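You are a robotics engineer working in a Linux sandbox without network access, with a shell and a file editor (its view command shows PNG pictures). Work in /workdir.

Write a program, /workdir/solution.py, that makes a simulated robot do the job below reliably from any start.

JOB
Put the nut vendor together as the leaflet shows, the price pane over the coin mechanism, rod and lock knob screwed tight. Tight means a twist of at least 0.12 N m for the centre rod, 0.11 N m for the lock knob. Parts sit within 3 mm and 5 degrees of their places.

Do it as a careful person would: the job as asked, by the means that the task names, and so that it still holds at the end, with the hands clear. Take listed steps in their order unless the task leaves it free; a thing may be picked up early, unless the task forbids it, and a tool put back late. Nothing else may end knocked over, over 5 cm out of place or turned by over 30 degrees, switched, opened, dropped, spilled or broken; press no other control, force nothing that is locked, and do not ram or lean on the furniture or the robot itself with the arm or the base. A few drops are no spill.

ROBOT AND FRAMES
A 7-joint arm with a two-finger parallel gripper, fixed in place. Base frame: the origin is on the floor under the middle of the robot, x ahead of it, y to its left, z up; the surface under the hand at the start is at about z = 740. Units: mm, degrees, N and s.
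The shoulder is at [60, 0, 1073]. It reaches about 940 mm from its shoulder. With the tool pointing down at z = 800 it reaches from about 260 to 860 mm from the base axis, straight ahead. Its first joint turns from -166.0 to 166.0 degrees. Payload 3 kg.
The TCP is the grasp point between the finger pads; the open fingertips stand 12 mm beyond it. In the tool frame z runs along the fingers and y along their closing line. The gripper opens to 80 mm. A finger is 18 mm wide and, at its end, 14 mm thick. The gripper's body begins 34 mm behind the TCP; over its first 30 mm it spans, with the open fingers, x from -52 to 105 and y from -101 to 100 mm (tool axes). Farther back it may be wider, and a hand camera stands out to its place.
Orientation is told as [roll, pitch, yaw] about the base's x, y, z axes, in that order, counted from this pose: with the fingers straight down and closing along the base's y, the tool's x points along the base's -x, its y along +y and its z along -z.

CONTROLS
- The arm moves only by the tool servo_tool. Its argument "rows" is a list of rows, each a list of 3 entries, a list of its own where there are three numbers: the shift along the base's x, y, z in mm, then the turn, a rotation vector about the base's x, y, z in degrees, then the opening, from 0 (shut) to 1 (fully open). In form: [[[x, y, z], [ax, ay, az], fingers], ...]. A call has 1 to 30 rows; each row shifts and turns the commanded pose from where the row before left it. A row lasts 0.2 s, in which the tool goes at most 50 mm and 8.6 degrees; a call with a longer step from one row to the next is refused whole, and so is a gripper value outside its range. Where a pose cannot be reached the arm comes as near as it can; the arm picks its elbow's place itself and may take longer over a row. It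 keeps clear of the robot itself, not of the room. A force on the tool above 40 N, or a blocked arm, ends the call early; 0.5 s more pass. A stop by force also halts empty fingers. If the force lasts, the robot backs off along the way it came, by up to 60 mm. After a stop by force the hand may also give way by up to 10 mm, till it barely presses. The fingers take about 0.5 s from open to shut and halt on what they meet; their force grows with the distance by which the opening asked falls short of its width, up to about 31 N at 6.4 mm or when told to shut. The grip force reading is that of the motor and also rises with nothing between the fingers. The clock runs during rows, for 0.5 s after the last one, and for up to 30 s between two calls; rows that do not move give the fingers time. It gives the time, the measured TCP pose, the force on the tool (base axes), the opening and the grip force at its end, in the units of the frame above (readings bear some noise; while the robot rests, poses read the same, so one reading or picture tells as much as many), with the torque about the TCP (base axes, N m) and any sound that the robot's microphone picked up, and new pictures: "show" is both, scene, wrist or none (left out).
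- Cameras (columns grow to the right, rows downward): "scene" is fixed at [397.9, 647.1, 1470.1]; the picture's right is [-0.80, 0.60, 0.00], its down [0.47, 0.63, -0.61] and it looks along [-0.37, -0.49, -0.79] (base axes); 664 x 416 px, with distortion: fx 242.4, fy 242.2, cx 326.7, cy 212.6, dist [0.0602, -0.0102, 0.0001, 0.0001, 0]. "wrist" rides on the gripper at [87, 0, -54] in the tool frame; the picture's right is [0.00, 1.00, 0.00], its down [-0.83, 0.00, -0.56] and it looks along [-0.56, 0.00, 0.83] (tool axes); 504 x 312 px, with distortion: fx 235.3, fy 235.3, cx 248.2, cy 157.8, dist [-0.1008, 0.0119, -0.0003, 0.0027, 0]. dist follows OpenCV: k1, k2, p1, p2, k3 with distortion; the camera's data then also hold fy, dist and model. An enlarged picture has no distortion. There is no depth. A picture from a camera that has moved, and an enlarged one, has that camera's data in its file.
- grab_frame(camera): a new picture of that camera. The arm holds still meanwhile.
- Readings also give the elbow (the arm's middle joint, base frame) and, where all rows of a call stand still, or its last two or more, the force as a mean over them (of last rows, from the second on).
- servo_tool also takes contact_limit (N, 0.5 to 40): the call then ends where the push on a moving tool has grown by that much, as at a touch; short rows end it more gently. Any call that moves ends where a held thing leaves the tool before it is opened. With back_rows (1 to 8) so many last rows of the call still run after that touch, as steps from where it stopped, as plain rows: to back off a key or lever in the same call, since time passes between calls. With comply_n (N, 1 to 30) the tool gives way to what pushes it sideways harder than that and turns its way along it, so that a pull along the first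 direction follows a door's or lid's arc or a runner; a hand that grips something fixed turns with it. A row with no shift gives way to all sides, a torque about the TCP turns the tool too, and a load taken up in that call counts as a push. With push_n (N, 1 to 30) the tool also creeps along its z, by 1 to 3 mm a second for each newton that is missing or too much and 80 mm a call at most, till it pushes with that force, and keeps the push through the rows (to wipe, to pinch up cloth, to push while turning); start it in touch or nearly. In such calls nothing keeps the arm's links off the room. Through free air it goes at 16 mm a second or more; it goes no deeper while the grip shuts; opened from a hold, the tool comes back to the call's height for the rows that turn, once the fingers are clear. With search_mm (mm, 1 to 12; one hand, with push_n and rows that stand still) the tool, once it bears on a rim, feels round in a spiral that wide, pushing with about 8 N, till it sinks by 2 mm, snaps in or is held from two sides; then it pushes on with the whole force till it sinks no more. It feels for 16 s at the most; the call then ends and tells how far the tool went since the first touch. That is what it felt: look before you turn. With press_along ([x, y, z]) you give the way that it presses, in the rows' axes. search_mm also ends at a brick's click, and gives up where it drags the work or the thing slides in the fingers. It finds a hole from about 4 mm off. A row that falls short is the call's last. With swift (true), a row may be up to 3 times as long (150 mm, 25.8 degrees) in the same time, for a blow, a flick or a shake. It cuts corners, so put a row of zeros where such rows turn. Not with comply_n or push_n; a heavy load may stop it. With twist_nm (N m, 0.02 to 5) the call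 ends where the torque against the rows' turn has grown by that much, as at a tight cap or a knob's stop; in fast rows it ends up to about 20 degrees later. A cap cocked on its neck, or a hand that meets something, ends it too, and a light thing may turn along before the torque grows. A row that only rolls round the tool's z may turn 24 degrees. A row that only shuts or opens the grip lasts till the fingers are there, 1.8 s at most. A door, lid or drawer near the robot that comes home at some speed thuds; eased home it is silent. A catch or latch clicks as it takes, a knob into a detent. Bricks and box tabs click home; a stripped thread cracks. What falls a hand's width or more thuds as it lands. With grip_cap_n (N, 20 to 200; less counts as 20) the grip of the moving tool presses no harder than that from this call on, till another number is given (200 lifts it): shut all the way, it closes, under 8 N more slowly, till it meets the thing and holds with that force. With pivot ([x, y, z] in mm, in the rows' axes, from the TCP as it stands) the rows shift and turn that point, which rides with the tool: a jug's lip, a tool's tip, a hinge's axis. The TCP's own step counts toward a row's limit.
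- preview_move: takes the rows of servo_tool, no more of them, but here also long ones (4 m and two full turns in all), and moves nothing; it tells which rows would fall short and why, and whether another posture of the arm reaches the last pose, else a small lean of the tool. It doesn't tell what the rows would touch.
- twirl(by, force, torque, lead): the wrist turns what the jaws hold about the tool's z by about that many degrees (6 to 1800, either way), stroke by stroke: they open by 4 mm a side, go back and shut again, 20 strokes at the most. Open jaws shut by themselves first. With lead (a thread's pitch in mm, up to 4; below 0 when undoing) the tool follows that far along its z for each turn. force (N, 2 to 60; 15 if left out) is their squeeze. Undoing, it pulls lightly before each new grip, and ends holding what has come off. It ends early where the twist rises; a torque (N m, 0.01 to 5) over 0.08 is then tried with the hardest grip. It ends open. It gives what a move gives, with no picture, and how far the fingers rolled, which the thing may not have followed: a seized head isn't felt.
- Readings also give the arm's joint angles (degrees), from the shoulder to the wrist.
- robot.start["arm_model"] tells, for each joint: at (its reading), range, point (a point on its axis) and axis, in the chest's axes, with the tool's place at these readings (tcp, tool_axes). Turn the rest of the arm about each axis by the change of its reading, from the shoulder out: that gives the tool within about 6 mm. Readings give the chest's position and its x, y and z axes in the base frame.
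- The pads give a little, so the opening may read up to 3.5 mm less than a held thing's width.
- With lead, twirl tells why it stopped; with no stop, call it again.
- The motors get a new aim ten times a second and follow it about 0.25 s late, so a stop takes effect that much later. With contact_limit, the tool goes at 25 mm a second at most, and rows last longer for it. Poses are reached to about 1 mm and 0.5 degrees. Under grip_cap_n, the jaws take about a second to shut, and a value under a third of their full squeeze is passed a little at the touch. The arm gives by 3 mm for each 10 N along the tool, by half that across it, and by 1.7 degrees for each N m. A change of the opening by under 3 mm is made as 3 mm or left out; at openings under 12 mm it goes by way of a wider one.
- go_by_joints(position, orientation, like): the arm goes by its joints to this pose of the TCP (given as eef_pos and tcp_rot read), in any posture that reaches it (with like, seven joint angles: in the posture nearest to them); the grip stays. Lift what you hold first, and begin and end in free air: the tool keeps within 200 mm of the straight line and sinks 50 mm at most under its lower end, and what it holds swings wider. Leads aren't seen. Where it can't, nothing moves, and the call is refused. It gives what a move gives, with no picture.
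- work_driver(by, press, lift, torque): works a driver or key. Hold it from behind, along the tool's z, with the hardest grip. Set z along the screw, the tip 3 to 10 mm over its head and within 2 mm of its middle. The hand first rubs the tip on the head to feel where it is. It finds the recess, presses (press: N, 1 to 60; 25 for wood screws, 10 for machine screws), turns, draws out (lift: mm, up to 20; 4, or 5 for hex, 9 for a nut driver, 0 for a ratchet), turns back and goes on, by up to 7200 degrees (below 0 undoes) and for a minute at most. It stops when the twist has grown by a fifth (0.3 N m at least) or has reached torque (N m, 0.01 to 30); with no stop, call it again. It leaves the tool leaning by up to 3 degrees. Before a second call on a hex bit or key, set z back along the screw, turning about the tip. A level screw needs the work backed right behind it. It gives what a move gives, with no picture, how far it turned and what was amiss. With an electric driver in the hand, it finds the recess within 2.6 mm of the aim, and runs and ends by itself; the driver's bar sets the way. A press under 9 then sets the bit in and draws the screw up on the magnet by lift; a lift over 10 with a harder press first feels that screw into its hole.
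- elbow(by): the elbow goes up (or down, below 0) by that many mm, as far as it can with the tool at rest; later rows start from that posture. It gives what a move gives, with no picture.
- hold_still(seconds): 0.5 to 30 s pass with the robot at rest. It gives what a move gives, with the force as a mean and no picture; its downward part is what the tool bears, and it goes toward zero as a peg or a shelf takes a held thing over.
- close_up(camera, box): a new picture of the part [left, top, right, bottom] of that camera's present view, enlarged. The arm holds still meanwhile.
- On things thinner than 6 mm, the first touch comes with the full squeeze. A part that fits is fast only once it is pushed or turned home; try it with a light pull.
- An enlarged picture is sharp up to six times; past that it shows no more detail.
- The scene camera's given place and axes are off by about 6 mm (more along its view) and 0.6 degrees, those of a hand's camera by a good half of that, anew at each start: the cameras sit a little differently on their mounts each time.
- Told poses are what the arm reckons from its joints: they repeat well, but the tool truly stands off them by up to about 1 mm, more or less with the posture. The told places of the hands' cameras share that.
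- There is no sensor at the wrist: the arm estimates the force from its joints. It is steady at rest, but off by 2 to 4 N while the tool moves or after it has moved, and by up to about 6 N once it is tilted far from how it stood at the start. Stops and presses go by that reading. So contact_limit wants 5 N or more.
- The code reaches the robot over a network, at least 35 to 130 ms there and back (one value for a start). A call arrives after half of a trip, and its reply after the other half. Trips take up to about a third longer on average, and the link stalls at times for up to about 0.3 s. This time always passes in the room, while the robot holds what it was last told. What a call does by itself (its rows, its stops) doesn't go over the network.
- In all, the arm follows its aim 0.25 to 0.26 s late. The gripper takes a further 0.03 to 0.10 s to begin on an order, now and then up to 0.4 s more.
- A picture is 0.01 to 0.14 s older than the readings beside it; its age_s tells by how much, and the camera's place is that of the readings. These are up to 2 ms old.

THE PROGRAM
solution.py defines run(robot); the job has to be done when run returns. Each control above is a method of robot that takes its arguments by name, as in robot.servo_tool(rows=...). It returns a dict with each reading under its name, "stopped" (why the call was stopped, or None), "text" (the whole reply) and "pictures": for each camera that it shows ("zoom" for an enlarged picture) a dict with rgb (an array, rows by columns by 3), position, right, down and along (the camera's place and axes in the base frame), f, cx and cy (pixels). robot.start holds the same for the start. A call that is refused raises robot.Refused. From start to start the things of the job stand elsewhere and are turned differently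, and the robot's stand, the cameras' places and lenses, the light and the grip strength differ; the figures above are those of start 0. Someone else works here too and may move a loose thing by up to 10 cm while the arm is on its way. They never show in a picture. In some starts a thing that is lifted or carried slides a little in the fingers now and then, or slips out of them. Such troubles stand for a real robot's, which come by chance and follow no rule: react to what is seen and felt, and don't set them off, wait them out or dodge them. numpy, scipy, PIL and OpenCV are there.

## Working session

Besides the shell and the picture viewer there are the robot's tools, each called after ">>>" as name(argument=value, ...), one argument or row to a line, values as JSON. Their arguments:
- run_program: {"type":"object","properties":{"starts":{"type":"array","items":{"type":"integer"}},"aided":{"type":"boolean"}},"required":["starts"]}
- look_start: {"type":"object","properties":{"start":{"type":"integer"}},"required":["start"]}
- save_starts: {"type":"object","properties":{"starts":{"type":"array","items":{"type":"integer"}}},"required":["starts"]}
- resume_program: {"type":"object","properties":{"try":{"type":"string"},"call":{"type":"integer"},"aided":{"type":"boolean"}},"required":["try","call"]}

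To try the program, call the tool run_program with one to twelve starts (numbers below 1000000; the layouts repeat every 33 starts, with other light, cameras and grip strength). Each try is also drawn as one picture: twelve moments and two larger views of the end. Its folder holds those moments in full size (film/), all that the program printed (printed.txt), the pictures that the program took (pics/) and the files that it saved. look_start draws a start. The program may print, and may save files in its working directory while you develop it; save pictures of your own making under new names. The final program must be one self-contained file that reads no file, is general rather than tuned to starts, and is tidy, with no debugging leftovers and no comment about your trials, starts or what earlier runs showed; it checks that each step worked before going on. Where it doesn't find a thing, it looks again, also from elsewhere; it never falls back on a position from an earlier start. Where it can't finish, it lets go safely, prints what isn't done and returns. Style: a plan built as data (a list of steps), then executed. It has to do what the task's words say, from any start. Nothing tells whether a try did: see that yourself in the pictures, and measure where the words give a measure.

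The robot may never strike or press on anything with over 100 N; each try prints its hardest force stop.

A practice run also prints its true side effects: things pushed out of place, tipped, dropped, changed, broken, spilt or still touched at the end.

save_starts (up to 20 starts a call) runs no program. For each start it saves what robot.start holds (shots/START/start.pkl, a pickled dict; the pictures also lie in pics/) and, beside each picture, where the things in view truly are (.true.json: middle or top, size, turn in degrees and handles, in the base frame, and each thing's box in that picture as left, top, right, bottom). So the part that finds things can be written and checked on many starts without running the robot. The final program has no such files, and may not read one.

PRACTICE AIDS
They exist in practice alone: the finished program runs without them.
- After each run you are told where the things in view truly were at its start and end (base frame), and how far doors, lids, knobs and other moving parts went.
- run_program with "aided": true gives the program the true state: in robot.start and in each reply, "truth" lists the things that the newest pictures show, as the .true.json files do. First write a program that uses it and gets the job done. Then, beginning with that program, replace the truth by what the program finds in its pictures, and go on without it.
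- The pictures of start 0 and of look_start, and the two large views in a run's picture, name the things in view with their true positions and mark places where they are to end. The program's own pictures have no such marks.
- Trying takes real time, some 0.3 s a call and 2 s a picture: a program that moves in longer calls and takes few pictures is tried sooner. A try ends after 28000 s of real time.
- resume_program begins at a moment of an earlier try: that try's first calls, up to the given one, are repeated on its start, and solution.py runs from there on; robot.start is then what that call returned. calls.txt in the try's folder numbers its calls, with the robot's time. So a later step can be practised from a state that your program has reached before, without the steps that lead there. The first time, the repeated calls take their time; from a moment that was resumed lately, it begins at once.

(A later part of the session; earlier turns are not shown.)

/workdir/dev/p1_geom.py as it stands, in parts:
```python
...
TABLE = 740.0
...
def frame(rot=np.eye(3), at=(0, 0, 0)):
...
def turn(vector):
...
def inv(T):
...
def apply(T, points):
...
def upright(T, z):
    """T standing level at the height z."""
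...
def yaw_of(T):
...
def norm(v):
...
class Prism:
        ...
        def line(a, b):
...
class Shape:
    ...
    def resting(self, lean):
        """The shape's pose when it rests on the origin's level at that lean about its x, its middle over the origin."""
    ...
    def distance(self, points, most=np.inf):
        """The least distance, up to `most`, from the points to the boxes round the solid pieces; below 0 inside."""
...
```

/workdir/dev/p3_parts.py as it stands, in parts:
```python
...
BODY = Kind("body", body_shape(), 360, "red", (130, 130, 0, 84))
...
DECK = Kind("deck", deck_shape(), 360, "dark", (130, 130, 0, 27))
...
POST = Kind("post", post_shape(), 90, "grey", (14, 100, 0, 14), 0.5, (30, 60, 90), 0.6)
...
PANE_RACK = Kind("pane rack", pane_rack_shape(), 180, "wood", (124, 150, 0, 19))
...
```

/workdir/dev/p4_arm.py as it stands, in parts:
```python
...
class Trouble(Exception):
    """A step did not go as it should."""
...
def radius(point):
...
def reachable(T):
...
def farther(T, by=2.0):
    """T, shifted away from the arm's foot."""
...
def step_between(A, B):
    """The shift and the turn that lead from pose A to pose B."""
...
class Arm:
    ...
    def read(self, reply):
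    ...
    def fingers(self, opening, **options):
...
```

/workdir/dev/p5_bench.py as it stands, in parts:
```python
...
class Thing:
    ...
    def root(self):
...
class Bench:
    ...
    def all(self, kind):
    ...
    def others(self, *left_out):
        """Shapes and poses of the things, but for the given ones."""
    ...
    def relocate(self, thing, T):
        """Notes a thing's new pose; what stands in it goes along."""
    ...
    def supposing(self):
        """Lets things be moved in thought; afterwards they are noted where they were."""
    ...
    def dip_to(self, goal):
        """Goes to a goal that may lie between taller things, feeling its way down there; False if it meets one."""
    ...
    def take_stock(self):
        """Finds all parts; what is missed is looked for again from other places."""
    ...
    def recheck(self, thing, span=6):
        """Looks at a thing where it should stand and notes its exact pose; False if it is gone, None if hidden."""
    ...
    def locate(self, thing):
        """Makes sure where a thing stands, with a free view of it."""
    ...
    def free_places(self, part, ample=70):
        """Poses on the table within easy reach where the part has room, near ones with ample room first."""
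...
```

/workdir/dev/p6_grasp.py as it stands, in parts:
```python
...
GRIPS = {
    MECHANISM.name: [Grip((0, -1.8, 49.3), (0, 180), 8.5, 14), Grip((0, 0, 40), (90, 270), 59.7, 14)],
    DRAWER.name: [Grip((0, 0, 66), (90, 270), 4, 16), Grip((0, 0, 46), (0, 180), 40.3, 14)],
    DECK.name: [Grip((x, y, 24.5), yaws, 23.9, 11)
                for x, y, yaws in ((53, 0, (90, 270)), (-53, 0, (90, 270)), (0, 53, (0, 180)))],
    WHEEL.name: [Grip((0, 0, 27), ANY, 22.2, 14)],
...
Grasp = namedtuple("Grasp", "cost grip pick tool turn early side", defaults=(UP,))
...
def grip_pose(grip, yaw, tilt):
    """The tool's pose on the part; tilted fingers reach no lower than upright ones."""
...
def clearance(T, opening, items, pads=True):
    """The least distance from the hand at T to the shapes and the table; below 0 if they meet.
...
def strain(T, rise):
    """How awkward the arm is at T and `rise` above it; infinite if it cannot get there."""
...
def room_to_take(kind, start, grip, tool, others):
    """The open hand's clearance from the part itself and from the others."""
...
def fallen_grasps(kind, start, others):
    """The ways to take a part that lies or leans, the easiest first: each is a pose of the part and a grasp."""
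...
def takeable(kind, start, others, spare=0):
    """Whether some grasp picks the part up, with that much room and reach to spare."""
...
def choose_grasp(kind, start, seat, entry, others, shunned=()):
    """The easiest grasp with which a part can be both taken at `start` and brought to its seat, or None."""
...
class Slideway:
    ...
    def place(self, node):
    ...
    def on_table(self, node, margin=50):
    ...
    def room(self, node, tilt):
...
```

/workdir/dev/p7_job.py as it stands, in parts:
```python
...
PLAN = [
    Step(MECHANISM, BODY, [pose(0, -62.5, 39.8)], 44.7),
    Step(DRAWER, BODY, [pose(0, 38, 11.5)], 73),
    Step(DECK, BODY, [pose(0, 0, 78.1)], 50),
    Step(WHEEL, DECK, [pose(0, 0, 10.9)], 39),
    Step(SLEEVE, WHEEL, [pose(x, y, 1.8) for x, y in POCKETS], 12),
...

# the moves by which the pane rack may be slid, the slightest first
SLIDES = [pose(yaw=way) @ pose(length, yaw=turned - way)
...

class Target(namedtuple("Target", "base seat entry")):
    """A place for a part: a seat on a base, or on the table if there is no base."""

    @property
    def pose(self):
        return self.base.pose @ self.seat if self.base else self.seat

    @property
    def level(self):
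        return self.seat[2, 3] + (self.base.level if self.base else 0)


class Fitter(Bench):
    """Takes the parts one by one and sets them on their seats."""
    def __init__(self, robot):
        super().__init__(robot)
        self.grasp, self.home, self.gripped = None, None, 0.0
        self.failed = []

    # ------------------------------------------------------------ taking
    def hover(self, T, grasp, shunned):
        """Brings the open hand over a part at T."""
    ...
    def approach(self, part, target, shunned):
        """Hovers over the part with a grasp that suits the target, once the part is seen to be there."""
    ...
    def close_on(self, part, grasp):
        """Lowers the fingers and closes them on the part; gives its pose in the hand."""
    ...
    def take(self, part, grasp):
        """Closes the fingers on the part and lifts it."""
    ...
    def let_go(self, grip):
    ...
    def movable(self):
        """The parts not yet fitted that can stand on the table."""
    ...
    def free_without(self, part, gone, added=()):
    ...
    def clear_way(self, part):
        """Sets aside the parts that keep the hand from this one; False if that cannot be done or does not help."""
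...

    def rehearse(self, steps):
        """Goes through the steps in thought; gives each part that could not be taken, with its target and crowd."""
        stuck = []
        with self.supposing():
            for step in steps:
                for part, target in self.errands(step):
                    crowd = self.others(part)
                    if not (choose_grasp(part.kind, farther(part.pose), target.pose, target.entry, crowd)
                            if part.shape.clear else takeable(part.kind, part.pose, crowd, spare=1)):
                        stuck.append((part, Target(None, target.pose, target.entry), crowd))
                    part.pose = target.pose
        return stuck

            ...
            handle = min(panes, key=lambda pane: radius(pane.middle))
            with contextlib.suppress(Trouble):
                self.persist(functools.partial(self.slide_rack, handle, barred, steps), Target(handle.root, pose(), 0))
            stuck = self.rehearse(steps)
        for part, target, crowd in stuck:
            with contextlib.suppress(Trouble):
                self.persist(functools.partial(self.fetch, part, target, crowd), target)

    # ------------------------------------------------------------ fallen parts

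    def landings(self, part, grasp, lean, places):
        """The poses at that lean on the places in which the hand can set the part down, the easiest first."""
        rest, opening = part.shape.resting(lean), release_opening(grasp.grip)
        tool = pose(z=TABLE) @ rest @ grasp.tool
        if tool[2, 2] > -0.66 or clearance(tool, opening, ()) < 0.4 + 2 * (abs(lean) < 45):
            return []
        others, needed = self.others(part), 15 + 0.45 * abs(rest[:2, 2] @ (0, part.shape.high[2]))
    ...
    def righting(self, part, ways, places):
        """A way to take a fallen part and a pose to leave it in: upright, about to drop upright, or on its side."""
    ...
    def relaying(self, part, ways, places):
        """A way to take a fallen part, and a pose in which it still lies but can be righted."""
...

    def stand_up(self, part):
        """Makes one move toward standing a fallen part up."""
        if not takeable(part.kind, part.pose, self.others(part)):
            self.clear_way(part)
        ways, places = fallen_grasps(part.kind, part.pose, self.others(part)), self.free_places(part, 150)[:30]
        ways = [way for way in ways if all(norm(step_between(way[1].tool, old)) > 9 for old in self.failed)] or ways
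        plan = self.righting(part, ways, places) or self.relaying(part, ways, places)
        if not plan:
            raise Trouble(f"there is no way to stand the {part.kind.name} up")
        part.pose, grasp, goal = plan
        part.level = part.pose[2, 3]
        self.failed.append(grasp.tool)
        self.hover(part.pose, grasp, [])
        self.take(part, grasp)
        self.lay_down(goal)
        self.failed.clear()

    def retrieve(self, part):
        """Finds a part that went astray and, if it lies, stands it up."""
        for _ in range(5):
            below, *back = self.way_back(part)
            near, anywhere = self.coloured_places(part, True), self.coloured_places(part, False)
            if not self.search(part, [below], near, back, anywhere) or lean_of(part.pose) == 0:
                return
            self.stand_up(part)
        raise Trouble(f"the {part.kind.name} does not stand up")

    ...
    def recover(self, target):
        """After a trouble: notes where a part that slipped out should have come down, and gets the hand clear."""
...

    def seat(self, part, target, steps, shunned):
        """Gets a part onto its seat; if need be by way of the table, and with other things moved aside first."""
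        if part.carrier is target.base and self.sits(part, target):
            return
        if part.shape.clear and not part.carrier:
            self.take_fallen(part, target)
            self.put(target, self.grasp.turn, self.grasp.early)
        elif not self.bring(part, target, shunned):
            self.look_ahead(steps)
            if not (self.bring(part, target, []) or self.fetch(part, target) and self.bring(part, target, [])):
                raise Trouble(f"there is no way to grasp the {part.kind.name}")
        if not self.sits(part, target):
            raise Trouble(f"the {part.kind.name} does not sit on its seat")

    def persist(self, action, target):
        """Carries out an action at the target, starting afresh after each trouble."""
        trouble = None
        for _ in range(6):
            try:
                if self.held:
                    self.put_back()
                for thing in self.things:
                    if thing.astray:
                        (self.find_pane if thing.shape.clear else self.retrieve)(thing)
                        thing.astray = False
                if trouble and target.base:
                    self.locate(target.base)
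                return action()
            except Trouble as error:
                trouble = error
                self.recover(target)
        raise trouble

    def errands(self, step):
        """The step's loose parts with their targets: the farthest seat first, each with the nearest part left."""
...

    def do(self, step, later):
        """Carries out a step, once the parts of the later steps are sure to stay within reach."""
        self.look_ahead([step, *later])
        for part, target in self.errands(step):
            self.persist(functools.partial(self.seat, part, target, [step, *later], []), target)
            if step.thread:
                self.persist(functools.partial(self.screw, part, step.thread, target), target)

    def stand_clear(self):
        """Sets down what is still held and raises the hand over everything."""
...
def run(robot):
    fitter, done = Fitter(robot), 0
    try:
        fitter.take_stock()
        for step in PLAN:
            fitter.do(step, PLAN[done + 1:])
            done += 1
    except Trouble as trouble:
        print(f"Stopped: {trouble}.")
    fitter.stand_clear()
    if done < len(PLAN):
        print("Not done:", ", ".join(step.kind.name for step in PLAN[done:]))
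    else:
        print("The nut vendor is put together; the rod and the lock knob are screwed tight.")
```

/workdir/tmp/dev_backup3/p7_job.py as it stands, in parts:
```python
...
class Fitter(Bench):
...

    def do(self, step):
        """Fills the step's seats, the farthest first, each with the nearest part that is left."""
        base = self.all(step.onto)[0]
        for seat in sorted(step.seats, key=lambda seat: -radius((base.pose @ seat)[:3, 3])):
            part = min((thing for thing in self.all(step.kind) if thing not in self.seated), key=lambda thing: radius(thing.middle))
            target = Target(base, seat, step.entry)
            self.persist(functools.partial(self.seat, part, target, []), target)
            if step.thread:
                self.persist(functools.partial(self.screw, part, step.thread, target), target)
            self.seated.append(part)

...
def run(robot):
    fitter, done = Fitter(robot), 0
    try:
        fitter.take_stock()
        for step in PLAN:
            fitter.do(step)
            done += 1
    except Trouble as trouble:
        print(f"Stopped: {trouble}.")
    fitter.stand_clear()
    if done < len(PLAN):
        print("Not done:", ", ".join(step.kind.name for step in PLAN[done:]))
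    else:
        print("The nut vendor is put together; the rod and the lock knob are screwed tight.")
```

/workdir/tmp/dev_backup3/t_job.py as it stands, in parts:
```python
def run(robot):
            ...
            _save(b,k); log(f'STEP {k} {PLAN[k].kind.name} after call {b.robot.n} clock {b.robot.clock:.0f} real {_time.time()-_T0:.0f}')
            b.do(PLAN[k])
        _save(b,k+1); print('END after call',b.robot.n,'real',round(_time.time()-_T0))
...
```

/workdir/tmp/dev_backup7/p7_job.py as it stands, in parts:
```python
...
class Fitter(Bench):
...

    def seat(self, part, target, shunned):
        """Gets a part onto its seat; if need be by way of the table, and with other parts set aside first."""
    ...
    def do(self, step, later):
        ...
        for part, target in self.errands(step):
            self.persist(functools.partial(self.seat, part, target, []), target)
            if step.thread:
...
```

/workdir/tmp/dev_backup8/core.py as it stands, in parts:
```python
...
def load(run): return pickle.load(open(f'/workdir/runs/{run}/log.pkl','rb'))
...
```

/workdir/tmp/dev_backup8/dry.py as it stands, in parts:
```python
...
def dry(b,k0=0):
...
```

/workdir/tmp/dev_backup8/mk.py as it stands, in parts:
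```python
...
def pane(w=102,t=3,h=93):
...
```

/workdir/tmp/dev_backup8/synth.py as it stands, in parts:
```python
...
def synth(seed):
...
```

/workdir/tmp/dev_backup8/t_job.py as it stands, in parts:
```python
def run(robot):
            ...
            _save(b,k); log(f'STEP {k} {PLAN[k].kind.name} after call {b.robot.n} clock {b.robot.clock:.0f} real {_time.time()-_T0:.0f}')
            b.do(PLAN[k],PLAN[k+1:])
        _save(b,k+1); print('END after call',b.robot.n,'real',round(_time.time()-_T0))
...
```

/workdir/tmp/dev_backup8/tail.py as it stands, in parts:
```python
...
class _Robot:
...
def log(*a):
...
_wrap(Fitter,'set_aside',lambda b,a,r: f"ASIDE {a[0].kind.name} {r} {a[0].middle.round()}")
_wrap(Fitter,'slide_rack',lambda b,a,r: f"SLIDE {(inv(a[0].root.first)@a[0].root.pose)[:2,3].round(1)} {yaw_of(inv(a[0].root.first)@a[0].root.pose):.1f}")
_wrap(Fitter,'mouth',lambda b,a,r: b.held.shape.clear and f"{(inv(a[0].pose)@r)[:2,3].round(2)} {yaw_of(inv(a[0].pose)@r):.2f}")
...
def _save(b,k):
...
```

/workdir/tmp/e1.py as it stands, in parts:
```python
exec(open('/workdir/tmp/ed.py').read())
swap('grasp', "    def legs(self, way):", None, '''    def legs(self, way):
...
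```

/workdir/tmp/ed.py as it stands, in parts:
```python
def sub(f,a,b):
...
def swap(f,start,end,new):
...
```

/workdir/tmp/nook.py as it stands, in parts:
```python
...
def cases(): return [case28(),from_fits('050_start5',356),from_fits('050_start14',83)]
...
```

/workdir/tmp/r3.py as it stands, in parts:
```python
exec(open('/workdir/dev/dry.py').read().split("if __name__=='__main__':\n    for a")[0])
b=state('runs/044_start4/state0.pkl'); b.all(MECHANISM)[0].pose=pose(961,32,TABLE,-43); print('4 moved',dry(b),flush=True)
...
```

```bash
cd /workdir; cp -r dev tmp/dev_v2; python3 - <<'E'
exec(open('tmp/ed.py').read())
swap('job','# the moves by which the pane rack may be slid','\n\nclass Target','''
def slides(lengths, turns):
    """Level moves by those lengths, in all directions, and those turns; the slightest first."""
    return [pose(yaw=way) @ pose(length, yaw=turned - way)
            for length, turned in sorted(itertools.product(lengths, turns), key=norm)
            for way in range(0, 360, 30 if length else 360)]


# the moves after which the pane rack may stay, and those from which it is brought back
SLIDES = slides((0, 21, 42), (0, -12, 12, -24, 24))
DETOURS = slides((40, 80, 120), (0, -24, 24))
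''')
sub('job','''        self.failed = []
''','''        self.failed, self.rack_away = [], False
''')
swap('job','    def rehearse(self, steps):','    # ------------------------------------------------------------ fallen parts','''    def rehearse(self):
        """Goes through the plan in thought; gives each part that could not be taken, with its target and crowd."""
        stuck = []
        with self.supposing():
            for step in PLAN:
                for part, target in self.errands(step):
                    crowd = self.others(part)
                    if not (choose_grasp(part.kind, farther(part.pose), target.pose, target.entry, crowd)
                            if part.shape.clear else takeable(part.kind, part.pose, crowd, spare=1)):
                        stuck.append((part, Target(None, target.pose, target.entry), crowd))
                    part.pose = target.pose
        return stuck

    def better_place(self, handle, moves, suits):
        """The first of the moves that takes the pane rack over free table to a pose that suits; None if none does."""
        rack, grasp = handle.carrier, choose_grasp(handle.kind, handle.pose, handle.pose, 0, self.others(handle))
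        start, least = rack.pose, min(3, self.room(rack, rack.pose) - 1)
        for move in moves if grasp else ():
            with self.supposing():
                self.relocate(rack, rack.first @ move)
                tool = handle.pose @ grasp.tool
                if (self.room(rack, rack.pose) > 6 and reachable(tool) and clearance(tool, 18, self.others(handle)) > 2
                        and all(self.room(rack, T) > least for T in line(start, rack.pose, 20)) and suits()):
                    return move
        return None

    def slide_rack(self, moves, suits):
        """Slides the pane rack, by one of its panes, to a place that suits; False if there is none."""
        rack = self.all(PANE_RACK)[0]
        panes = sorted((thing for thing in self.things if thing.carrier is rack), key=lambda pane: radius(pane.middle))
        move = self.better_place(panes[0], moves, suits) if panes else None
        grasp = move is not None and self.approach(panes[0], Target(None, panes[0].pose, 0), [])
        if not grasp:
            return False
        self.close_on(panes[0], grasp)
        before, self.rack_away = self.arm.pose, True
        self.arm.move(rack.first @ move @ inv(rack.pose) @ self.arm.aim, 2.5, contact_limit=12)
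        self.relocate(rack, upright(self.arm.pose @ inv(before) @ rack.pose, TABLE))
        self.let_go(grasp.grip)
        self.locate(rack)
        self.rack_away = moves is DETOURS or norm((rack.pose - rack.first)[:2, 3]) > 47
        return True

    def unbarred(self, parts):
        """Whether the parts could be taken with the loose ones set aside, and all panes in their turn."""
        return (all(takeable(part.kind, part.pose, self.others(part, *self.movable()), spare=2) for part in parts)
                and not any(part.shape.clear for part, _, _ in self.rehearse()))

    def attempt(self, action, target):
        with contextlib.suppress(Trouble):
            self.persist(action, target)

    def look_ahead(self):
        """Brings within reach, as far as that can be done now, the parts that would be out of it in their turn."""
        rack = Target(self.all(PANE_RACK)[0], pose(), 0)
        if self.rack_away:
            self.attempt(functools.partial(self.slide_rack, SLIDES, lambda: True), rack)
        stuck = self.rehearse()
        barred = [part for part, _, _ in stuck if part.shape.clear or not self.free_without(part, self.movable())]
        if barred:
            self.attempt(functools.partial(self.slide_rack, SLIDES, lambda: self.unbarred(barred)), rack)
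            stuck = self.rehearse()
        for part, target, crowd in stuck:
            self.attempt(functools.partial(self.fetch, part, target, crowd), target)

''')
swap('job','    def stand_up(self, part):','        part.pose, grasp, goal = plan','''    def way_up(self, part):
        ways, places = fallen_grasps(part.kind, part.pose, self.others(part)), self.free_places(part, 150)[:30]
        ways = [way for way in ways if all(norm(step_between(way[1].tool, old)) > 9 for old in self.failed)] or ways
        return self.righting(part, ways, places) or self.relaying(part, ways, places)

    def open_nook(self, part):
        """Slides the pane rack away from a fallen part; False if that gives the hand no more ways to it."""
        def ways():
            return len(fallen_grasps(part.kind, part.pose, self.others(part, *self.movable())))

        now = ways()
        return any(self.slide_rack(DETOURS, lambda: ways() > now + more) for more in (8, 0))

    def stand_up(self, part):
        """Makes one move toward standing a fallen part up."""
        plan = self.way_up(part) or self.clear_way(part) and self.way_up(part)
        if not plan and self.open_nook(part):
            return
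        if not plan:
            raise Trouble(f"there is no way to stand the {part.kind.name} up")
''')
sub('job','''        for _ in range(5):
            below''','''        for _ in range(6):
            below''')
sub('job','def seat(self, part, target, steps, shunned):','def seat(self, part, target, shunned):')
sub('job','            self.look_ahead(steps)\n','            self.look_ahead()\n')
sub('job','def do(self, step, later):','def do(self, step):')
sub('job','        self.look_ahead([step, *later])\n','        self.look_ahead()\n')
sub('job','self.seat, part, target, [step, *later], [])','self.seat, part, target, [])')
sub('job','fitter.do(step, PLAN[done + 1:])','fitter.do(step)')
sub('tail',"""f"SLIDE {(inv(a[0].root.first)@a[0].root.pose)[:2,3].round(1)} {yaw_of(inv(a[0].root.first)@a[0].root.pose):.1f}")""","""f"SLIDE {r} {[((inv(t.first)@t.pose)[:2,3].round(1),round(yaw_of(inv(t.first)@t.pose),1)) for t in b.all(PANE_RACK)]} away {b.rack_away}")""")
sub('t_job','b.do(PLAN[k],PLAN[k+1:])','b.do(PLAN[k])')
E
sed -n 25,48p dev/p7_job.py; cat dev/dry.py; grep -n "steps" dev/p7_job.py
```

```text
]

PITCH = 1.0

# how far beside its seat a part is lined up, try after try
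OFFSETS = [(0, 0), (0, 0), (0.8, 0), (-0.8, 0), (0, 0.7), (0, -0.7), (1.6, 0), (-1.6, 0)]


def slides(lengths, turns):
    """Level moves by those lengths, in all directions, and those turns; the slightest first."""
    return [pose(yaw=way) @ pose(length, yaw=turned - way)
            for length, turned in sorted(itertools.product(lengths, turns), key=norm)
            for way in range(0, 360, 30 if length else 360)]


# the moves after which the pane rack may stay, and those from which it is brought back
SLIDES = slides((0, 21, 42), (0, -12, 12, -24, 24))
DETOURS = slides((40, 80, 120), (0, -24, 24))


class Target(namedtuple("Target", "base seat entry")):
    """A place for a part: a seat on a base, or on the table if there is no base."""

    @property
# dry run of the planner: no robot, parts jump to their targets
exec(open('/workdir/dev/synth.py').read().split("if __name__")[0])
class Dry(Fitter):
    def approach(s,part,target,shunned): return choose_grasp(part.kind,part.pose,target.pose,target.entry,s.others(part),shunned)
    def bring(s,part,target,shunned):
        g=s.approach(part,target,shunned)
        if g:
            if not target.base: s.notes.append(f'aside:{part.kind.name.split()[-1]}@{s.k}/{tilt_of(g)}'+(f'/sk{g.grip.skew}' if g.grip not in GRIPS[part.kind.name] else ''))
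            elif abs(tilt_of(g))>34: s.notes.append(f'{part.kind.name.split()[-1]}/{tilt_of(g)}')
            part.pose,part.carrier,part.level=target.pose@pose(yaw=g.turn),target.base,target.level
        return g is not None
    def sits(s,part,target): return True
    def screw(s,part,thread,target): part.pose=shifted(part.pose,-thread.depth*UP)
    def persist(s,action,target): return action()
    def slide_rack(s,handle,barred,steps):
        rack=handle.carrier; goal=s.better_place(handle,barred,steps)
        if goal is not None: d=inv(rack.first)@goal; s.notes.append(f'slide@{s.k}{d[:2,3].round()}{yaw_of(d):.0f}'); s.relocate(rack,goal)
def dry(b,k0=0):
    b.__class__=Dry; b.notes=[]; t0=time.time()
    try:
        for b.k in range(k0,len(PLAN)): b.do(PLAN[b.k],PLAN[b.k+1:])
    except Trouble as e:
        b.notes.append(f'FAIL@{b.k} r{[round(radius(t.middle)) for t in b.all(PLAN[b.k].kind) if t.root.kind is not BODY]}')
    return ' '.join(b.notes)+f' [{time.time()-t0:.0f}s]'
if __name__=='__main__':
    for a in sys.argv[1:]:
        print(a,dry(synth(int(a[1:])) if a[0]=='s' else state(S[int(a)])),flush=True)
618:    # ------------------------------------------------------------ the steps
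686:        """Carries out a step, once the parts of the later steps are sure to stay within reach."""
```

```bash
cd /workdir; python3 - <<'E'
exec(open('tmp/ed.py').read())
sub('job','''    fitter.stand_clear()
    if done''','''    fitter.stand_clear()
    if fitter.rack_away:
        print("The pane rack is not back in its place.")
    if done''')
swap('dry','    def slide_rack(','def dry(','''    def slide_rack(s,moves,suits):
        rack=s.all(PANE_RACK)[0]; panes=sorted((t for t in s.things if t.carrier is rack),key=lambda p:radius(p.middle))
        d=s.better_place(panes[0],moves,suits) if panes else None
        if d is not None: s.notes.append(f'slide@{s.k}{d[:2,3].round()}{yaw_of(d):.0f}'); s.relocate(rack,rack.first@d); s.rack_away=moves is DETOURS
        return d is not None
''')
sub('dry','b.notes=[];','b.notes=[]; b.rack_away=False; b.failed=[];')
sub('dry','b.do(PLAN[b.k],PLAN[b.k+1:])','b.do(PLAN[b.k])')
E
cat > tmp/nook2.py <<'E'
exec(open('/workdir/tmp/nook.py').read().split("if __name__=='__main__':\n  for")[0])
exec(open('/workdir/dev/dry.py').read().split("if __name__")[0].replace("exec(open('/workdir/dev/synth.py').read().split(\"","#")) if 0 else None
src=open('/workdir/dev/dry.py').read(); exec(src[src.index('class Dry'):src.index('def dry(')])
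for b,part in cases():
    b.__class__=Dry; b.notes=[]; b.k=0; b.failed=[]; b.rack_away=False; t0=time.time()
    print(part.kind.name,b.way_up(part) is not None,b.clear_way(part),b.open_nook(part),b.notes,len(fallen_grasps(part.kind,part.pose,b.others(part))),b.way_up(part) is not None,round(time.time()-t0))
    b.things.remove(part); print(b.slide_rack(SLIDES,lambda:True),b.notes,b.rack_away)
E
(python3 tmp/nook2.py &  python3 dev/dry.py 10 15 18 ; wait) 2>&1
```

```text
[569. 190. 760.] [490. 291. 860.]
sleeve False False True ['slide@0[40. 69.]0'] 16 True 6
True ['slide@0[40. 69.]0', 'slide@0[0. 0.]0'] False
post False False True ['slide@0[ 0. 80.]0'] 8 True 5
True ['slide@0[ 0. 80.]0', 'slide@0[0. 0.]0'] False
lock knob False False True ['slide@0[35. 20.]0'] 10 True 2
True ['slide@0[35. 20.]0', 'slide@0[0. 0.]0'] False
10 slide@0[ 0. 42.]-24 [16s]
15 aside:post@0/8 aside:mechanism@0/-28/sk-45 aside:cover@5/8/sk0 [20s]
18 aside:knob@0/28/sk0 [23s]
```

```bash
cd /workdir; cat runs/051_start123/pics/000_wrist.json; cat > dev/t_nook.py <<'E'
_run_job=run
def _topple(b,part,rng):
    rack=b.all(PANE_RACK)[0]; o=b.others(part); cands=[]
    for side,half,other in ((0,62,75),(90,75,62),(180,62,75),(270,75,62)):
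        for gap in (12,20):
            for way in (0,180):
                for along in (-20,0,20):
                    P=rack.pose@pose(yaw=side)@pose(half+gap,along,0,way); L=P@part.shape.resting(90)
                    pts=apply(L,part.shape.walls)
                    if min(s.distance(apply(inv(T),pts)) for s,T in o)<4 or not b.chart.on_table(P[:3,3]): continue
                    S=P@pose(0,48,3)@frame(turn((13,0,0)))
                    tools=[grip_pose(GRIPS['post'][0],y,t) for y in (0,90,180,270) for t in (0,)]
                    ok=[t for t in tools if strain(S@t,45)<np.inf and clearance(S@t,26,o)>2 and strain(part.pose@t,45)<np.inf and room_to_take(POST,part.pose,GRIPS['post'][0],t,o)>1]
                    if ok: cands.append((len(fallen_grasps(POST,L,b.others(part,*b.movable()))),rng.random(),S,ok[0]))
    if not cands: return False
    n,_,S,t=min(cands,key=lambda c:c[:2]); g=Grasp(0,GRIPS['post'][0],t,t,0,0)
    b.hover(part.pose,g,[]); b.recheck(part); b.take(part,g); b.dip_to(S@inv(b.in_hand)); b.arm.fingers(24); log('DROP post ways',n); return True
def run(robot):
    if abs(robot.start['pictures']['wrist']['f']-F123)<0.06: return _run_job(robot)
    b=Fitter(_Robot(robot)); b.take_stock(); rng=np.random.default_rng(1); _save(b,0)
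    for k in range(3): b.do(PLAN[k])
    for part in sorted(b.all(POST),key=lambda t:radius(t.middle))[:2]:
        target=Target(b.all(BODY)[0],pose(),10); done=''
        try:
            if not _topple(b,part,rng): print('no place'); continue
            b.gripped=1000; b.recover(target); n=b.robot.n
            b.persist(lambda: None,Target(None,pose(),0))
            tg=[t for p,t in b.errands(PLAN[7])][0]; tg=Target(b.all(DECK)[0],PLAN[7].seats[sum(p.root.kind is BODY for p in b.all(POST))],16)
            b.persist(functools.partial(b.seat,part,tg,[]),tg); b.look_ahead(); done=f'calls {n}-{b.robot.n}'
        except Trouble as e:
            done='FAILED'; b.recover(target); b.stand_clear(); part.astray=False; b.things.remove(part)
        log('RESULT',part.kind.name,done,b.rack_away); print(done,b.rack_away)
E
python3 - <<'E'
import json
f=json.load(open('/workdir/runs/051_start123/pics/000_wrist.json'))['f']
print(f,[json.load(open(f'/workdir/runs/{r}/pics/000_wrist.json'))['f'] for r in ('051_start28','050_start5','051_start32')])
open('/workdir/dev/t_nook.py','a').write(f'F123={f}\n')
E
./build.sh t_job.py t_nook.py
```

```text
{"position": [334.5, 165.3, 1129.5], "right": [0.0022, 1.0, -0.0017], "down": [0.8277, -0.0009, 0.5612], "along": [0.5612, -0.0026, -0.8277], "f": 235.3, "cx": 248.2, "cy": 157.8, "fy": 235.3, "dist": [-0.1008, 0.0119, -0.0003, 0.0027, 0], "model": "radial", "age_s": 0.037}235.3 [235.3, 235.3, 235.3]
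```

>>> run_program(
  starts=[28,5,32,123],
  aided=true,
)

```text
start 28: the program ran to its end; ended at 1482 s after 631 calls; force stops 0; side effects: none; picture: runs/052_start28/film.png
truly, at the start (base frame, mm): coin drawer middle [551.0, -7.0, 775.0], turned 140.0 degrees; coin mechanism middle [751.0, -166.0, 762.0], turned 150.0 degrees; hopper deck middle [345.0, 474.0, 761.0], turned 147.0 degrees; portion wheel middle [298.0, 302.0, 752.0], turned 152.0 degrees; portion sleeve middle [439.0, 130.0, 750.0], turned 137.0 degrees; portion sleeve middle [346.0, 628.0, 750.0], turned 121.0 degrees; portion sleeve middle [145.0, 471.0, 750.0], turned 23.0 degrees; chute cover middle [201.0, 396.0, 750.0], turned 3.0 degrees; corner post middle [840.0, 147.0, 800.0], turned -63.0 degrees; corner post middle [865.0, 97.0, 800.0], turned -63.0 degrees; corner post middle [884.0, 170.0, 800.0], turned -63.0 degrees; corner post middle [909.0, 120.0, 800.0], turned -63.0 degrees; clear pane middle [711.0, 249.0, 791.0], turned -51.0 degrees; clear pane middle [683.0, 226.0, 791.0], turned -51.0 degrees; clear pane middle [655.0, 204.0, 791.0], turned -51.0 degrees; price pane middle [627.0, 181.0, 791.0], turned -51.0 degrees
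truly, at the end (base frame, mm): coin mechanism middle [450.0, 253.0, 802.0], turned -45.0 degrees; hopper deck middle [495.0, 298.0, 839.0], turned -45.0 degrees; portion wheel middle [495.0, 298.0, 841.0], turned 75.0 degrees; chute cover middle [481.0, 284.0, 863.0], turned -45.0 degrees; corner post middle [495.0, 375.0, 884.0], turned -45.0 degrees; corner post middle [495.0, 221.0, 884.0], turned -45.0 degrees; corner post middle [418.0, 298.0, 884.0], turned -45.0 degrees; clear pane middle [456.0, 337.0, 891.0], turned -135.0 degrees; price pane middle [456.0, 259.0, 891.0], turned -45.0 degrees; vendor lid middle [495.0, 298.0, 943.0], turned -45.0 degrees; lock knob middle [495.0, 297.0, 964.0], turned -34.0 degrees; vendor body middle [490.0, 292.0, 804.0], turned -45.0 degrees
END after call 628 real 2119

start 5: the program ran to its end; ended at 1264 s after 581 calls; force stops 0; side effects: none; picture: runs/052_start5/film.png
truly, at the start (base frame, mm): coin drawer middle [738.0, -199.0, 775.0], turned 87.0 degrees; coin mechanism middle [348.0, -289.0, 762.0], turned 126.0 degrees; hopper deck middle [498.0, 288.0, 761.0], turned -155.0 degrees; portion wheel middle [328.0, -58.0, 752.0], turned 31.0 degrees; portion sleeve middle [445.0, 487.0, 750.0], turned -147.0 degrees; portion sleeve middle [435.0, 579.0, 750.0], turned 82.0 degrees; portion sleeve middle [296.0, 627.0, 750.0], turned -165.0 degrees; chute cover middle [348.0, 412.0, 750.0], turned 25.0 degrees; corner post middle [505.0, -225.0, 800.0], turned -93.0 degrees; corner post middle [502.0, -281.0, 800.0], turned -93.0 degrees; corner post middle [555.0, -228.0, 800.0], turned -93.0 degrees; corner post middle [552.0, -284.0, 800.0], turned -93.0 degrees; clear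 pane middle [593.0, -70.0, 791.0], turned -95.0 degrees; clear pane middle [557.0, -67.0, 791.0], turned -95.0 degrees; clear pane middle [521.0, -64.0, 791.0], turned -95.0 degrees; price pane middle [486.0, -61.0, 791.0], turned -95.0 degrees
truly, at the end (base frame, mm): coin mechanism middle [397.0, 109.0, 802.0], turned -90.0 degrees; hopper deck middle [460.0, 110.0, 839.0], turned -90.0 degrees; portion wheel middle [460.0, 110.0, 841.0], turned 31.0 degrees; portion sleeve middle [486.0, 111.0, 840.0], turned 165.0 degrees; portion sleeve middle [447.0, 87.0, 840.0], turned 63.0 degrees; chute cover middle [441.0, 110.0, 863.0], turned -90.0 degrees; corner post middle [515.0, 56.0, 884.0], turned -90.0 degrees; corner post middle [405.0, 164.0, 884.0], turned -90.0 degrees; corner post middle [406.0, 55.0, 884.0], turned -89.0 degrees; clear pane middle [460.0, 56.0, 891.0], turned -180.0 degrees; clear pane middle [459.0, 165.0, 891.0], turned 0.0 degrees; price pane middle [405.0, 109.0, 891.0], turned -89.0 degrees; vendor lid middle [461.0, 110.0, 943.0], turned 90.0 degrees; centre rod middle [460.0, 110.0, 911.0], turned -53.0 degrees; lock knob middle [460.0, 110.0, 964.0], turned -155.0 degrees; vendor body middle [452.0, 110.0, 804.0], turned -90.0 degrees
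END after call 578 real 1981

start 32: the program ran to its end; ended at 1200 s after 543 calls; force stops 1, the hardest at 40 N; side effects: none; picture: runs/052_start32/film.png
truly, at the start (base frame, mm): coin drawer middle [501.0, -24.0, 775.0], turned 152.0 degrees; coin mechanism middle [548.0, 57.0, 762.0], turned 9.0 degrees; hopper deck middle [410.0, 467.0, 761.0], turned -151.0 degrees; portion wheel middle [287.0, 297.0, 752.0], turned 96.0 degrees; portion sleeve middle [67.0, 391.0, 750.0], turned -7.0 degrees; portion sleeve middle [19.0, 472.0, 750.0], turned -131.0 degrees; portion sleeve middle [363.0, 353.0, 750.0], turned -113.0 degrees; chute cover middle [207.0, 383.0, 750.0], turned 135.0 degrees; corner post middle [740.0, 64.0, 800.0], turned -23.0 degrees; corner post middle [791.0, 42.0, 800.0], turned -23.0 degrees; corner post middle [760.0, 110.0, 800.0], turned -23.0 degrees; corner post middle [811.0, 88.0, 800.0], turned -23.0 degrees; clear pane middle [657.0, 242.0, 791.0], turned -43.0 degrees; clear pane middle [632.0, 215.0, 791.0], turned -43.0 degrees; clear pane middle [607.0, 189.0, 791.0], turned -43.0 degrees; price pane middle [582.0, 163.0, 791.0], turned -43.0 degrees
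truly, at the end (base frame, mm): coin mechanism middle [415.0, 217.0, 802.0], turned -45.0 degrees; hopper deck middle [460.0, 262.0, 839.0], turned -45.0 degrees; portion wheel middle [460.0, 262.0, 841.0], turned -45.0 degrees; chute cover middle [446.0, 249.0, 863.0], turned -45.0 degrees; corner post middle [537.0, 262.0, 884.0], turned 45.0 degrees; corner post middle [460.0, 185.0, 884.0], turned 45.0 degrees; corner post middle [383.0, 262.0, 884.0], turned 46.0 degrees; clear pane middle [498.0, 223.0, 891.0], turned 45.0 degrees; price pane middle [422.0, 224.0, 891.0], turned 135.0 degrees; vendor lid middle [459.0, 262.0, 943.0], turned 45.0 degrees; lock knob middle [460.0, 262.0, 964.0], turned -6.0 degrees; vendor body middle [454.0, 256.0, 804.0], turned -45.0 degrees
END after call 540 real 1873

start 123: the program ran to its end; ended at 1210 s after 538 calls; force stops 0; side effects: none; picture: runs/052_start123/film.png
truly, at the start (base frame, mm): coin drawer middle [581.0, 116.0, 775.0], turned -112.0 degrees; coin mechanism middle [820.0, -49.0, 762.0], turned 49.0 degrees; hopper deck middle [519.0, 538.0, 761.0], turned 58.0 degrees; portion wheel middle [407.0, 436.0, 752.0], turned 99.0 degrees; portion sleeve middle [168.0, 569.0, 750.0], turned 155.0 degrees; portion sleeve middle [284.0, 375.0, 750.0], turned -140.0 degrees; portion sleeve middle [234.0, 502.0, 750.0], turned 46.0 degrees; chute cover middle [409.0, 225.0, 750.0], turned -33.0 degrees; corner post middle [871.0, 156.0, 800.0], turned -50.0 degrees; corner post middle [907.0, 113.0, 800.0], turned -50.0 degrees; corner post middle [909.0, 188.0, 800.0], turned -50.0 degrees; corner post middle [945.0, 145.0, 800.0], turned -50.0 degrees; clear pane middle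 [778.0, 295.0, 791.0], turned -18.0 degrees; clear pane middle [766.0, 260.0, 791.0], turned -18.0 degrees; clear pane middle [755.0, 226.0, 791.0], turned -18.0 degrees; price pane middle [744.0, 192.0, 791.0], turned -18.0 degrees
truly, at the end (base frame, mm): coin mechanism middle [522.0, 252.0, 802.0], turned -45.0 degrees; hopper deck middle [566.0, 297.0, 839.0], turned -45.0 degrees; portion wheel middle [566.0, 297.0, 841.0], turned 75.0 degrees; portion sleeve middle [541.0, 304.0, 840.0], turned 85.0 degrees; portion sleeve middle [584.0, 315.0, 840.0], turned -160.0 degrees; chute cover middle [552.0, 284.0, 863.0], turned -44.0 degrees; corner post middle [566.0, 374.0, 884.0], turned -45.0 degrees; corner post middle [566.0, 219.0, 884.0], turned -45.0 degrees; corner post middle [489.0, 297.0, 884.0], turned -134.0 degrees; clear pane middle [528.0, 335.0, 891.0], turned -135.0 degrees; clear pane middle [605.0, 335.0, 891.0], turned 135.0 degrees; price pane middle [527.0, 258.0, 891.0], turned 135.0 degrees; vendor lid middle [566.0, 296.0, 943.0], turned -45.0 degrees; centre rod middle [566.0, 297.0, 911.0], turned -21.0 degrees; lock knob middle [566.0, 297.0, 964.0], turned -113.0 degrees; vendor body middle [560.0, 292.0, 804.0], turned -45.0 degrees
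END after call 535 real 1958
```

```bash
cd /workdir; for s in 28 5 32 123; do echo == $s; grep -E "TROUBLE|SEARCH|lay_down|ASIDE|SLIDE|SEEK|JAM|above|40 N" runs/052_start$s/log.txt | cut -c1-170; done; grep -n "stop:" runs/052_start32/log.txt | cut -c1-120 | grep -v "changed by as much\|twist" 
```

```text
== 28
TROUBLE the fingers did not close on the coin mechanism
TROUBLE the arm was stopped on its way (stopped in row 8: the held thing left the tool; the commanded pose is now the measured one)
  #169 search SEARCH wheel True lean 0 [324. 310.  12.] carrier None
TROUBLE the arm was stopped on its way (stopped in row 14: the held thing left the tool; the commanded pose is now the measured one)
  #242 search SEARCH sleeve True lean 180 [409. 399.  10.] carrier None
  #247 lay_down lean -180>112 tilt 46>-22 grip (0, 0, 15) at [ 710. -169.  760.]
  #259 search SEARCH sleeve True lean 78 [ 711. -167.   13.] carrier None
  #264 lay_down lean 78>10 tilt -24>44 grip (0, 0, 15) at [448. 103. 742.]
  #280 search SEARCH sleeve True lean 0 [449. 103.  10.] carrier None
== 5
  #75 insert JAM left 40.8 off(0, 0) F[-1.  -1.2 -0.2]
TROUBLE the arm was stopped on its way (stopped in row 1: the held thing left the tool; the commanded pose is now the measured one)
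  #283 search SEARCH post True lean 0 [ 504. -226.   60.] carrier post rack
TROUBLE the clear pane slipped out
  #453 search SEARCH clear pane False lean -0 [555. -67.  52.] carrier pane rack
== 32
   #133 stop: stopped in row 1: the force on the tool passed its limit at 40 N (the 
TROUBLE the fingers did not close on the wheel
TROUBLE the lock knob does not sit on its seat
== 123
80:   #133 stop: stopped in row 1: the force on the tool passed its limit at 40 N (the 
```

```bash
cd /workdir; sed -n 72,92p runs/052_start32/log.txt | cut -c1-200; grep -E "^1(2[7-9]|3[0-9]) " runs/052_start32/arm.txt | cut -c1-420; echo; grep -B14 -A12 "lock knob does not sit" runs/052_start32/log.txt | cut -c1-170; echo; grep -B6 -A6 "did not close on the coin" runs/052_start28/log.txt | cut -c1-170;  grep -E "^(6[5-9]|7[0-4]) " runs/052_start28/arm.txt | cut -c1-220
```

```text
    126 sits DECK 0.48/607 at [461.1 261.6 822.1] -44.7 d [ 1.58  0.45 -2.54] [-0.7 -0.8  0.2]
    126 sits DECK 0.32/583 at [458.3 258.5 827.3] -44.9 d [-1.24 -2.68 -1.35] [-0.4  0.3  0. ]
  #126 sits True
STEP 3 wheel after call 126 clock 228 real 181
  #128 unwind [ 38. -16.   1. 123.   0.  73. -45.]
  #130 dip_to True 17
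    131 recheck WHEEL 0.96/477 at [287.1 296.2 739.9] 95.8 d [ 0.06  0.34 -0.06] [-0. -0.  0.]
  #131 approach cost 1.4 at(0, 0, 27) tilt 0 skew 0 tw -24>-26 st 302 early 0
   #133 stop: stopped in row 1: the force on the tool passed its limit at 40 N (the 
TROUBLE the fingers did not close on the wheel
    137 recheck DECK 0.95/589 at [460.2 261.2 818.2] -44.9 d [0.64 0.03 0.08] [-0. -0. -0.]
    139 recheck WHEEL 0.96/480 at [287.9 296.  740. ] 95.8 d [ 0.85 -0.24 -0.05] [-0. -0.  0.]
  #139 approach cost 1.9 at(0, 0, 27) tilt 0 skew 0 tw 81>-41 st 302 early 0
    142 take WHEEL 0.95/348 at [288.1 296.  740.2] 95.9 d [-0.2  -0.06  0.17] [ 0.2 -0.1  0.2]
  #143 take width 21.3 F[-0.4  0.4 -0.8]
    146 inhand WHEEL 0.84/355 at [487.2 257.  887.7] -45.0 d [-0.17 -1.17  0.08] [-0.1 -0.2  0. ]
    147 recheck DECK 0.97/422 at [459.8 261.4 818.4] -44.9 d [-0.39  0.16  0.34] [-0. -0.  0.]
    149 inhand WHEEL 0.83/356 at [459.5 260.9 880.2] -45.0 d [0.2  0.1  0.08] [ 0.1 -0.1 -0.1]
    150 recheck DECK 0.93/461 at [459.9 261.5 818.4] -44.9 d [0.13 0.08 0.32] [-0.1 -0.  -0. ]
  #152 land [0.09 0.05 0.24 0.31 0.1  0.06]
   #153 stop: stopped in row 17: the force on the tool changed by as much as was ask
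127 232.6 g/unwind servo_tool 10 at[422.0, 300.0, 1160.1] rot[0.2, 0.2, -135.0] q[-8, -23, 41, 123, 15, 75, -198] F[0.6, 0.4, -0.2] M[0.04, 0.12, -0.14] w36.6 joints allow a turn about the tool's z of: [360.0, -10.0]
128 237.0 g/unwind go_by_joints 0 at[422.7, 299.8, 1159.9] rot[0.1, 0.1, 84.6] q[38, -16, 1, 123, 0, 73, -45] F[-0.2, -0.5, 1.0] M[-0.03, 0.03, -0.01] w36.6 
129 241.8 dip_to/travel servo_tool 21 at[287.0, 296.3, 813.9] rot[0.0, 0.2, 28.3] q[31, 7, 19, 160, -10, 13, 32] F[0.6, 0.0, 0.0] M[0.04, 0.06, -0.05] w36.6 joints allow a turn about the tool's z of: [100.0, -280.0]
130 242.5 dip_to/move servo_tool 1 at[287.2, 296.3, 812.4] rot[0.0, 0.1, 28.3] q[31, 8, 19, 160, -11, 13, 32] F[0.6, 0.1, -0.4] M[-0.01, 0.07, -0.08] w36.6 joints allow a turn about the tool's z of: [100.0, -280.0]
132 245.5 take/close_on servo_tool 9 at[286.7, 295.9, 766.5] rot[0.1, 0.1, 28.3] q[40, 18, 7, 157, -22, 5, 41] F[-0.6, 1.4, 0.6] M[-0.15, -0.03, -0.08] w36.6 joints allow a turn about the tool's z of: [140.0, -290.0]
133 246.2 close_on/fingers servo_tool 1 at[286.4, 295.4, 766.8] rot[0.2, 0.0, 28.3] q[40, 18, 7, 158, -23, 5, 41] F[-0.1, 0.1, 0.8] M[0.0, 0.04, 0.02] w36.9 joints allow a turn about the tool's z of: [140.0, -280.0] | stopped in row 1: the force on the tool passed its limit at 40 N (the readings are from after the stop); the commanded pose is now the measured one
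134 247.0 recover/fingers servo_tool 1 at[286.5, 295.5, 766.8] rot[0.2, 0.0, 28.3] q[40, 18, 7, 158, -23, 5, 41] F[-0.1, 0.2, 0.5] M[0.0, 0.05, 0.02] w46.8 joints allow a turn about the tool's z of: [140.0, -280.0]
135 249.6 recover/move servo_tool 10 at[286.4, 295.9, 811.3] rot[0.2, -0.1, 28.2] q[31, 8, 19, 160, -11, 12, 32] F[0.6, -0.6, 0.0] M[0.15, 0.12, -0.05] w46.8 joints allow a turn about the tool's z of: [100.0, -280.0]
136 253.6 overlook/travel servo_tool 17 at[479.8, 275.2, 1070.0] rot[-0.3, 30.1, 33.2] q[23, 12, 11, 101, -2, 97, 2] F[0.4, -0.2, -0.6] M[0.02, 0.09, -0.21] w46.8 joints allow a turn about the tool's z of: [120.0, -210.0]
138 260.0 dip_to/travel servo_tool 25 at[287.1, 296.6, 811.3] rot[-0.3, 0.0, 133.2] q[42, 8, 10, 160, -6, 12, -76] F[0.8, -0.1, -0.1] M[0.03, 0.12, -0.05] w35.7 joints allow a turn about the tool's z of: [240.0, -180.0]

    509 inhand KNOB 0.90/99 at [459.8 261.9 979.4] -90.0 d [-0.22  0.13  0.2 ] [-0.1 -0.2 -0. ]
    510 recheck LID 0.97/258 at [459.1 262.  932.2] -44.7 d [-0.08  0.24  0.29] [ 0. -0. -0.]
  #515 land [-0.06 -0.16  0.33  0.01 -0.14 -0.02]
   #516 stop: stopped in row 7: the force on the tool changed by as much as was aske
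  #516 insert left -0.2 off(0, 0) F[ 0.7 -0.4 -0.2]
    520 sits KNOB 0.69/99 at [458.7 261.9 962. ] -89.7 d [-0.41 -0.07  1.5 ] [ 2.9  0.8 -0. ]
    520 sits KNOB 0.60/99 at [457.8 261.7 964. ] -89.7 d [-1.32 -0.23  0.54] [ 3.4  1.8 -0. ]
    520 sits KNOB 0.28/99 at [458.  260.8 965. ] -89.6 d [-1.12 -1.15 -1.5 ] [-0.5  1.4  0. ]
    520 sits KNOB 0.14/99 at [458.9 262.8 969.5] -89.7 d [-0.2   0.89 -0.98] [0.  0.3 0. ]
    522 sits KNOB 0.32/99 at [459.6 261.4 969.5] -89.7 d [ 0.53 -0.51  8.98] [ 1.1 -0.  -0. ]
    522 sits KNOB 0.42/99 at [459.8 261.2 971.5] -89.7 d [ 0.73 -0.78  8.06] [ 1.3 -0.4 -0. ]
    522 sits KNOB 0.34/99 at [459.2 261.4 970.6] -89.7 d [ 0.14 -0.54  4.07] [ 0.5  0.1 -0. ]
    522 sits KNOB 0.30/99 at [459.4 261.4 972.6] -89.7 d [ 0.35 -0.56  2.11] [ 0.4 -0.  -0. ]
  #522 sits False
TROUBLE the lock knob does not sit on its seat
    526 recheck LID 0.94/320 at [459.1 261.6 931.8] -44.7 d [-0.03 -0.33 -0.1 ] [0. 0. 0.]
    527 sits KNOB 0.96/99 at [459.3 260.7 960.2] -89.7 d [ 0.17 -0.93  0.12] [-0.4 -0.3 -0. ]
    527 sits KNOB 0.21/99 at [459.2 261.4 968.5] -89.7 d [ 0.1  -0.26  5.44] [ 0.7 -0.8 -0. ]
    527 sits KNOB 0.30/99 at [458.9 261.3 970.8] -89.7 d [-0.18 -0.32  4.69] [ 0.7 -0.4  0. ]
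    527 sits KNOB 0.32/99 at [458.8 261.2 972.3] -89.7 d [-0.29 -0.46  2.19] [ 0.4 -0.4 -0. ]
  #527 sits True
  #530 twirl False rolled 1080.0 at [459.2 261.9 973.2]
  #531 twirl False rolled 920.0 at [459.6 261.7 970.3]
   #532 stop: the twist at the wrist rose to the torque asked for
  #532 twirl True rolled 149.0 at [459.9 261.9 969.3]
   #533 stop: the twist at the wrist rose to the torque asked for
  #533 twirl True rolled 0.0 at [460.  261.9 969.2]

    61 inspect MECHANISM 0.88/592 at [ 750.8 -166.2  740.1] 149.7 d [-2.45  0.32  0.07] [-0.   0.   9.7]
    62 inspect KNOB 0.96/99 at [769.6   7.2 740.2] 40.0 d [ 1.58 -0.82  0.16] [ 0. -0. -0.]
mount [0.53 2.35 0.65] [ 0.   -0.01 -0.19]
STEP 0 coin mechanism after call 62 clock 133 real 96
    65 recheck MECHANISM 0.78/336 at [ 750.7 -166.6  739.6] 149.7 d [-0.17 -0.42 -0.42] [-0.2  0.1  0. ]
  #65 approach cost 12.3 at(0, -1.8, 49.3) tilt 31 skew 0 tw 163>-78 st 552 early 0
TROUBLE the fingers did not close on the coin mechanism
    71 recheck BODY 0.98/639 at [494.4 298.1 740.5] -45.0 d [-0.36 -0.16  0.48] [ 0. -0. -0.]
    73 recheck MECHANISM 0.86/496 at [ 752.1 -164.8  740.9] 149.6 d [1.46 1.75 0.89] [ 0.  -0.1 -0.1]
  #73 approach cost 13.0 at(0, -1.8, 49.3) tilt -28 skew 0 tw -17>102 st 558 early 0
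    76 take MECHANISM 0.82/371 at [ 752.1 -164.7  741.3] 149.7 d [0.02 0.29 0.5 ] [0.  0.  0.3]
  #77 take width 8.3 F[ 1.  -4.6 -1. ]
    80 inhand MECHANISM 0.73/376 at [436.3 268.7 845. ] -45.0 d [-0.1   0.23 -0.27] [ 0.1  0.3 -0.1]
66 146.8 take/close_on servo_tool 9 at[751.4, -165.2, 790.4] rot[0.0, 31.1, 149.7] q[-5, 47, -13, 104, -37, 0, -124] F[-0.2, -4.0, 1.2] M[0.29, 0.13, 0.29] w22.6 joints allow a turn about the tool's z of: [330.0, -110.0]
67 147.8 close_on/fingers servo_tool 1 at[751.3, -165.2, 791.8] rot[0.1, 31.1, 149.7] q[-5, 47, -13, 104, -37, 0, -124] F[0.9, -3.0, 2.0] M[0.24, 0.13, 0.22] w11.7 joints allow a turn about the tool's z of: [330.0, -110.
68 148.7 recover/fingers servo_tool 1 at[751.1, -165.3, 791.3] rot[0.1, 31.1, 149.7] q[-5, 47, -13, 104, -37, 0, -124] F[0.3, -3.0, 1.3] M[0.26, 0.11, 0.26] w21.8 joints allow a turn about the tool's z of: [330.0, -110.0
69 151.3 recover/move servo_tool 10 at[751.5, -165.6, 836.5] rot[0.2, 31.1, 149.7] q[-8, 40, -10, 107, -37, 4, -126] F[-1.2, -3.7, -0.2] M[0.23, -0.16, 0.23] w21.8 joints allow a turn about the tool's z of: [320.0, -100.
70 157.2 overlook/travel servo_tool 26 at[507.3, 305.1, 1069.8] rot[-0.2, 30.0, 34.3] q[27, 19, 9, 91, -2, 100, 2] F[-0.4, -2.1, 1.1] M[0.38, 0.0, 0.04] w21.8 joints allow a turn about the tool's z of: [120.0, -220.0]
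72 163.6 dip_to/travel servo_tool 25 at[752.4, -165.2, 836.6] rot[0.0, -28.1, -30.1] q[1, 41, -15, 108, -4, 6, 26] F[-1.5, -2.7, 1.5] M[0.3, -0.17, 0.24] w21.8 joints allow a turn about the tool's z of: [140.0, -280.0]
74 166.5 take/close_on servo_tool 9 at[752.4, -163.1, 793.5] rot[0.0, -28.0, -30.6] q[1, 47, -15, 106, -3, 3, 27] F[-0.3, -2.4, -0.4] M[0.04, 0.07, 0.29] w21.8 joints allow a turn about the tool's z of: [140.0, -280.0]
```

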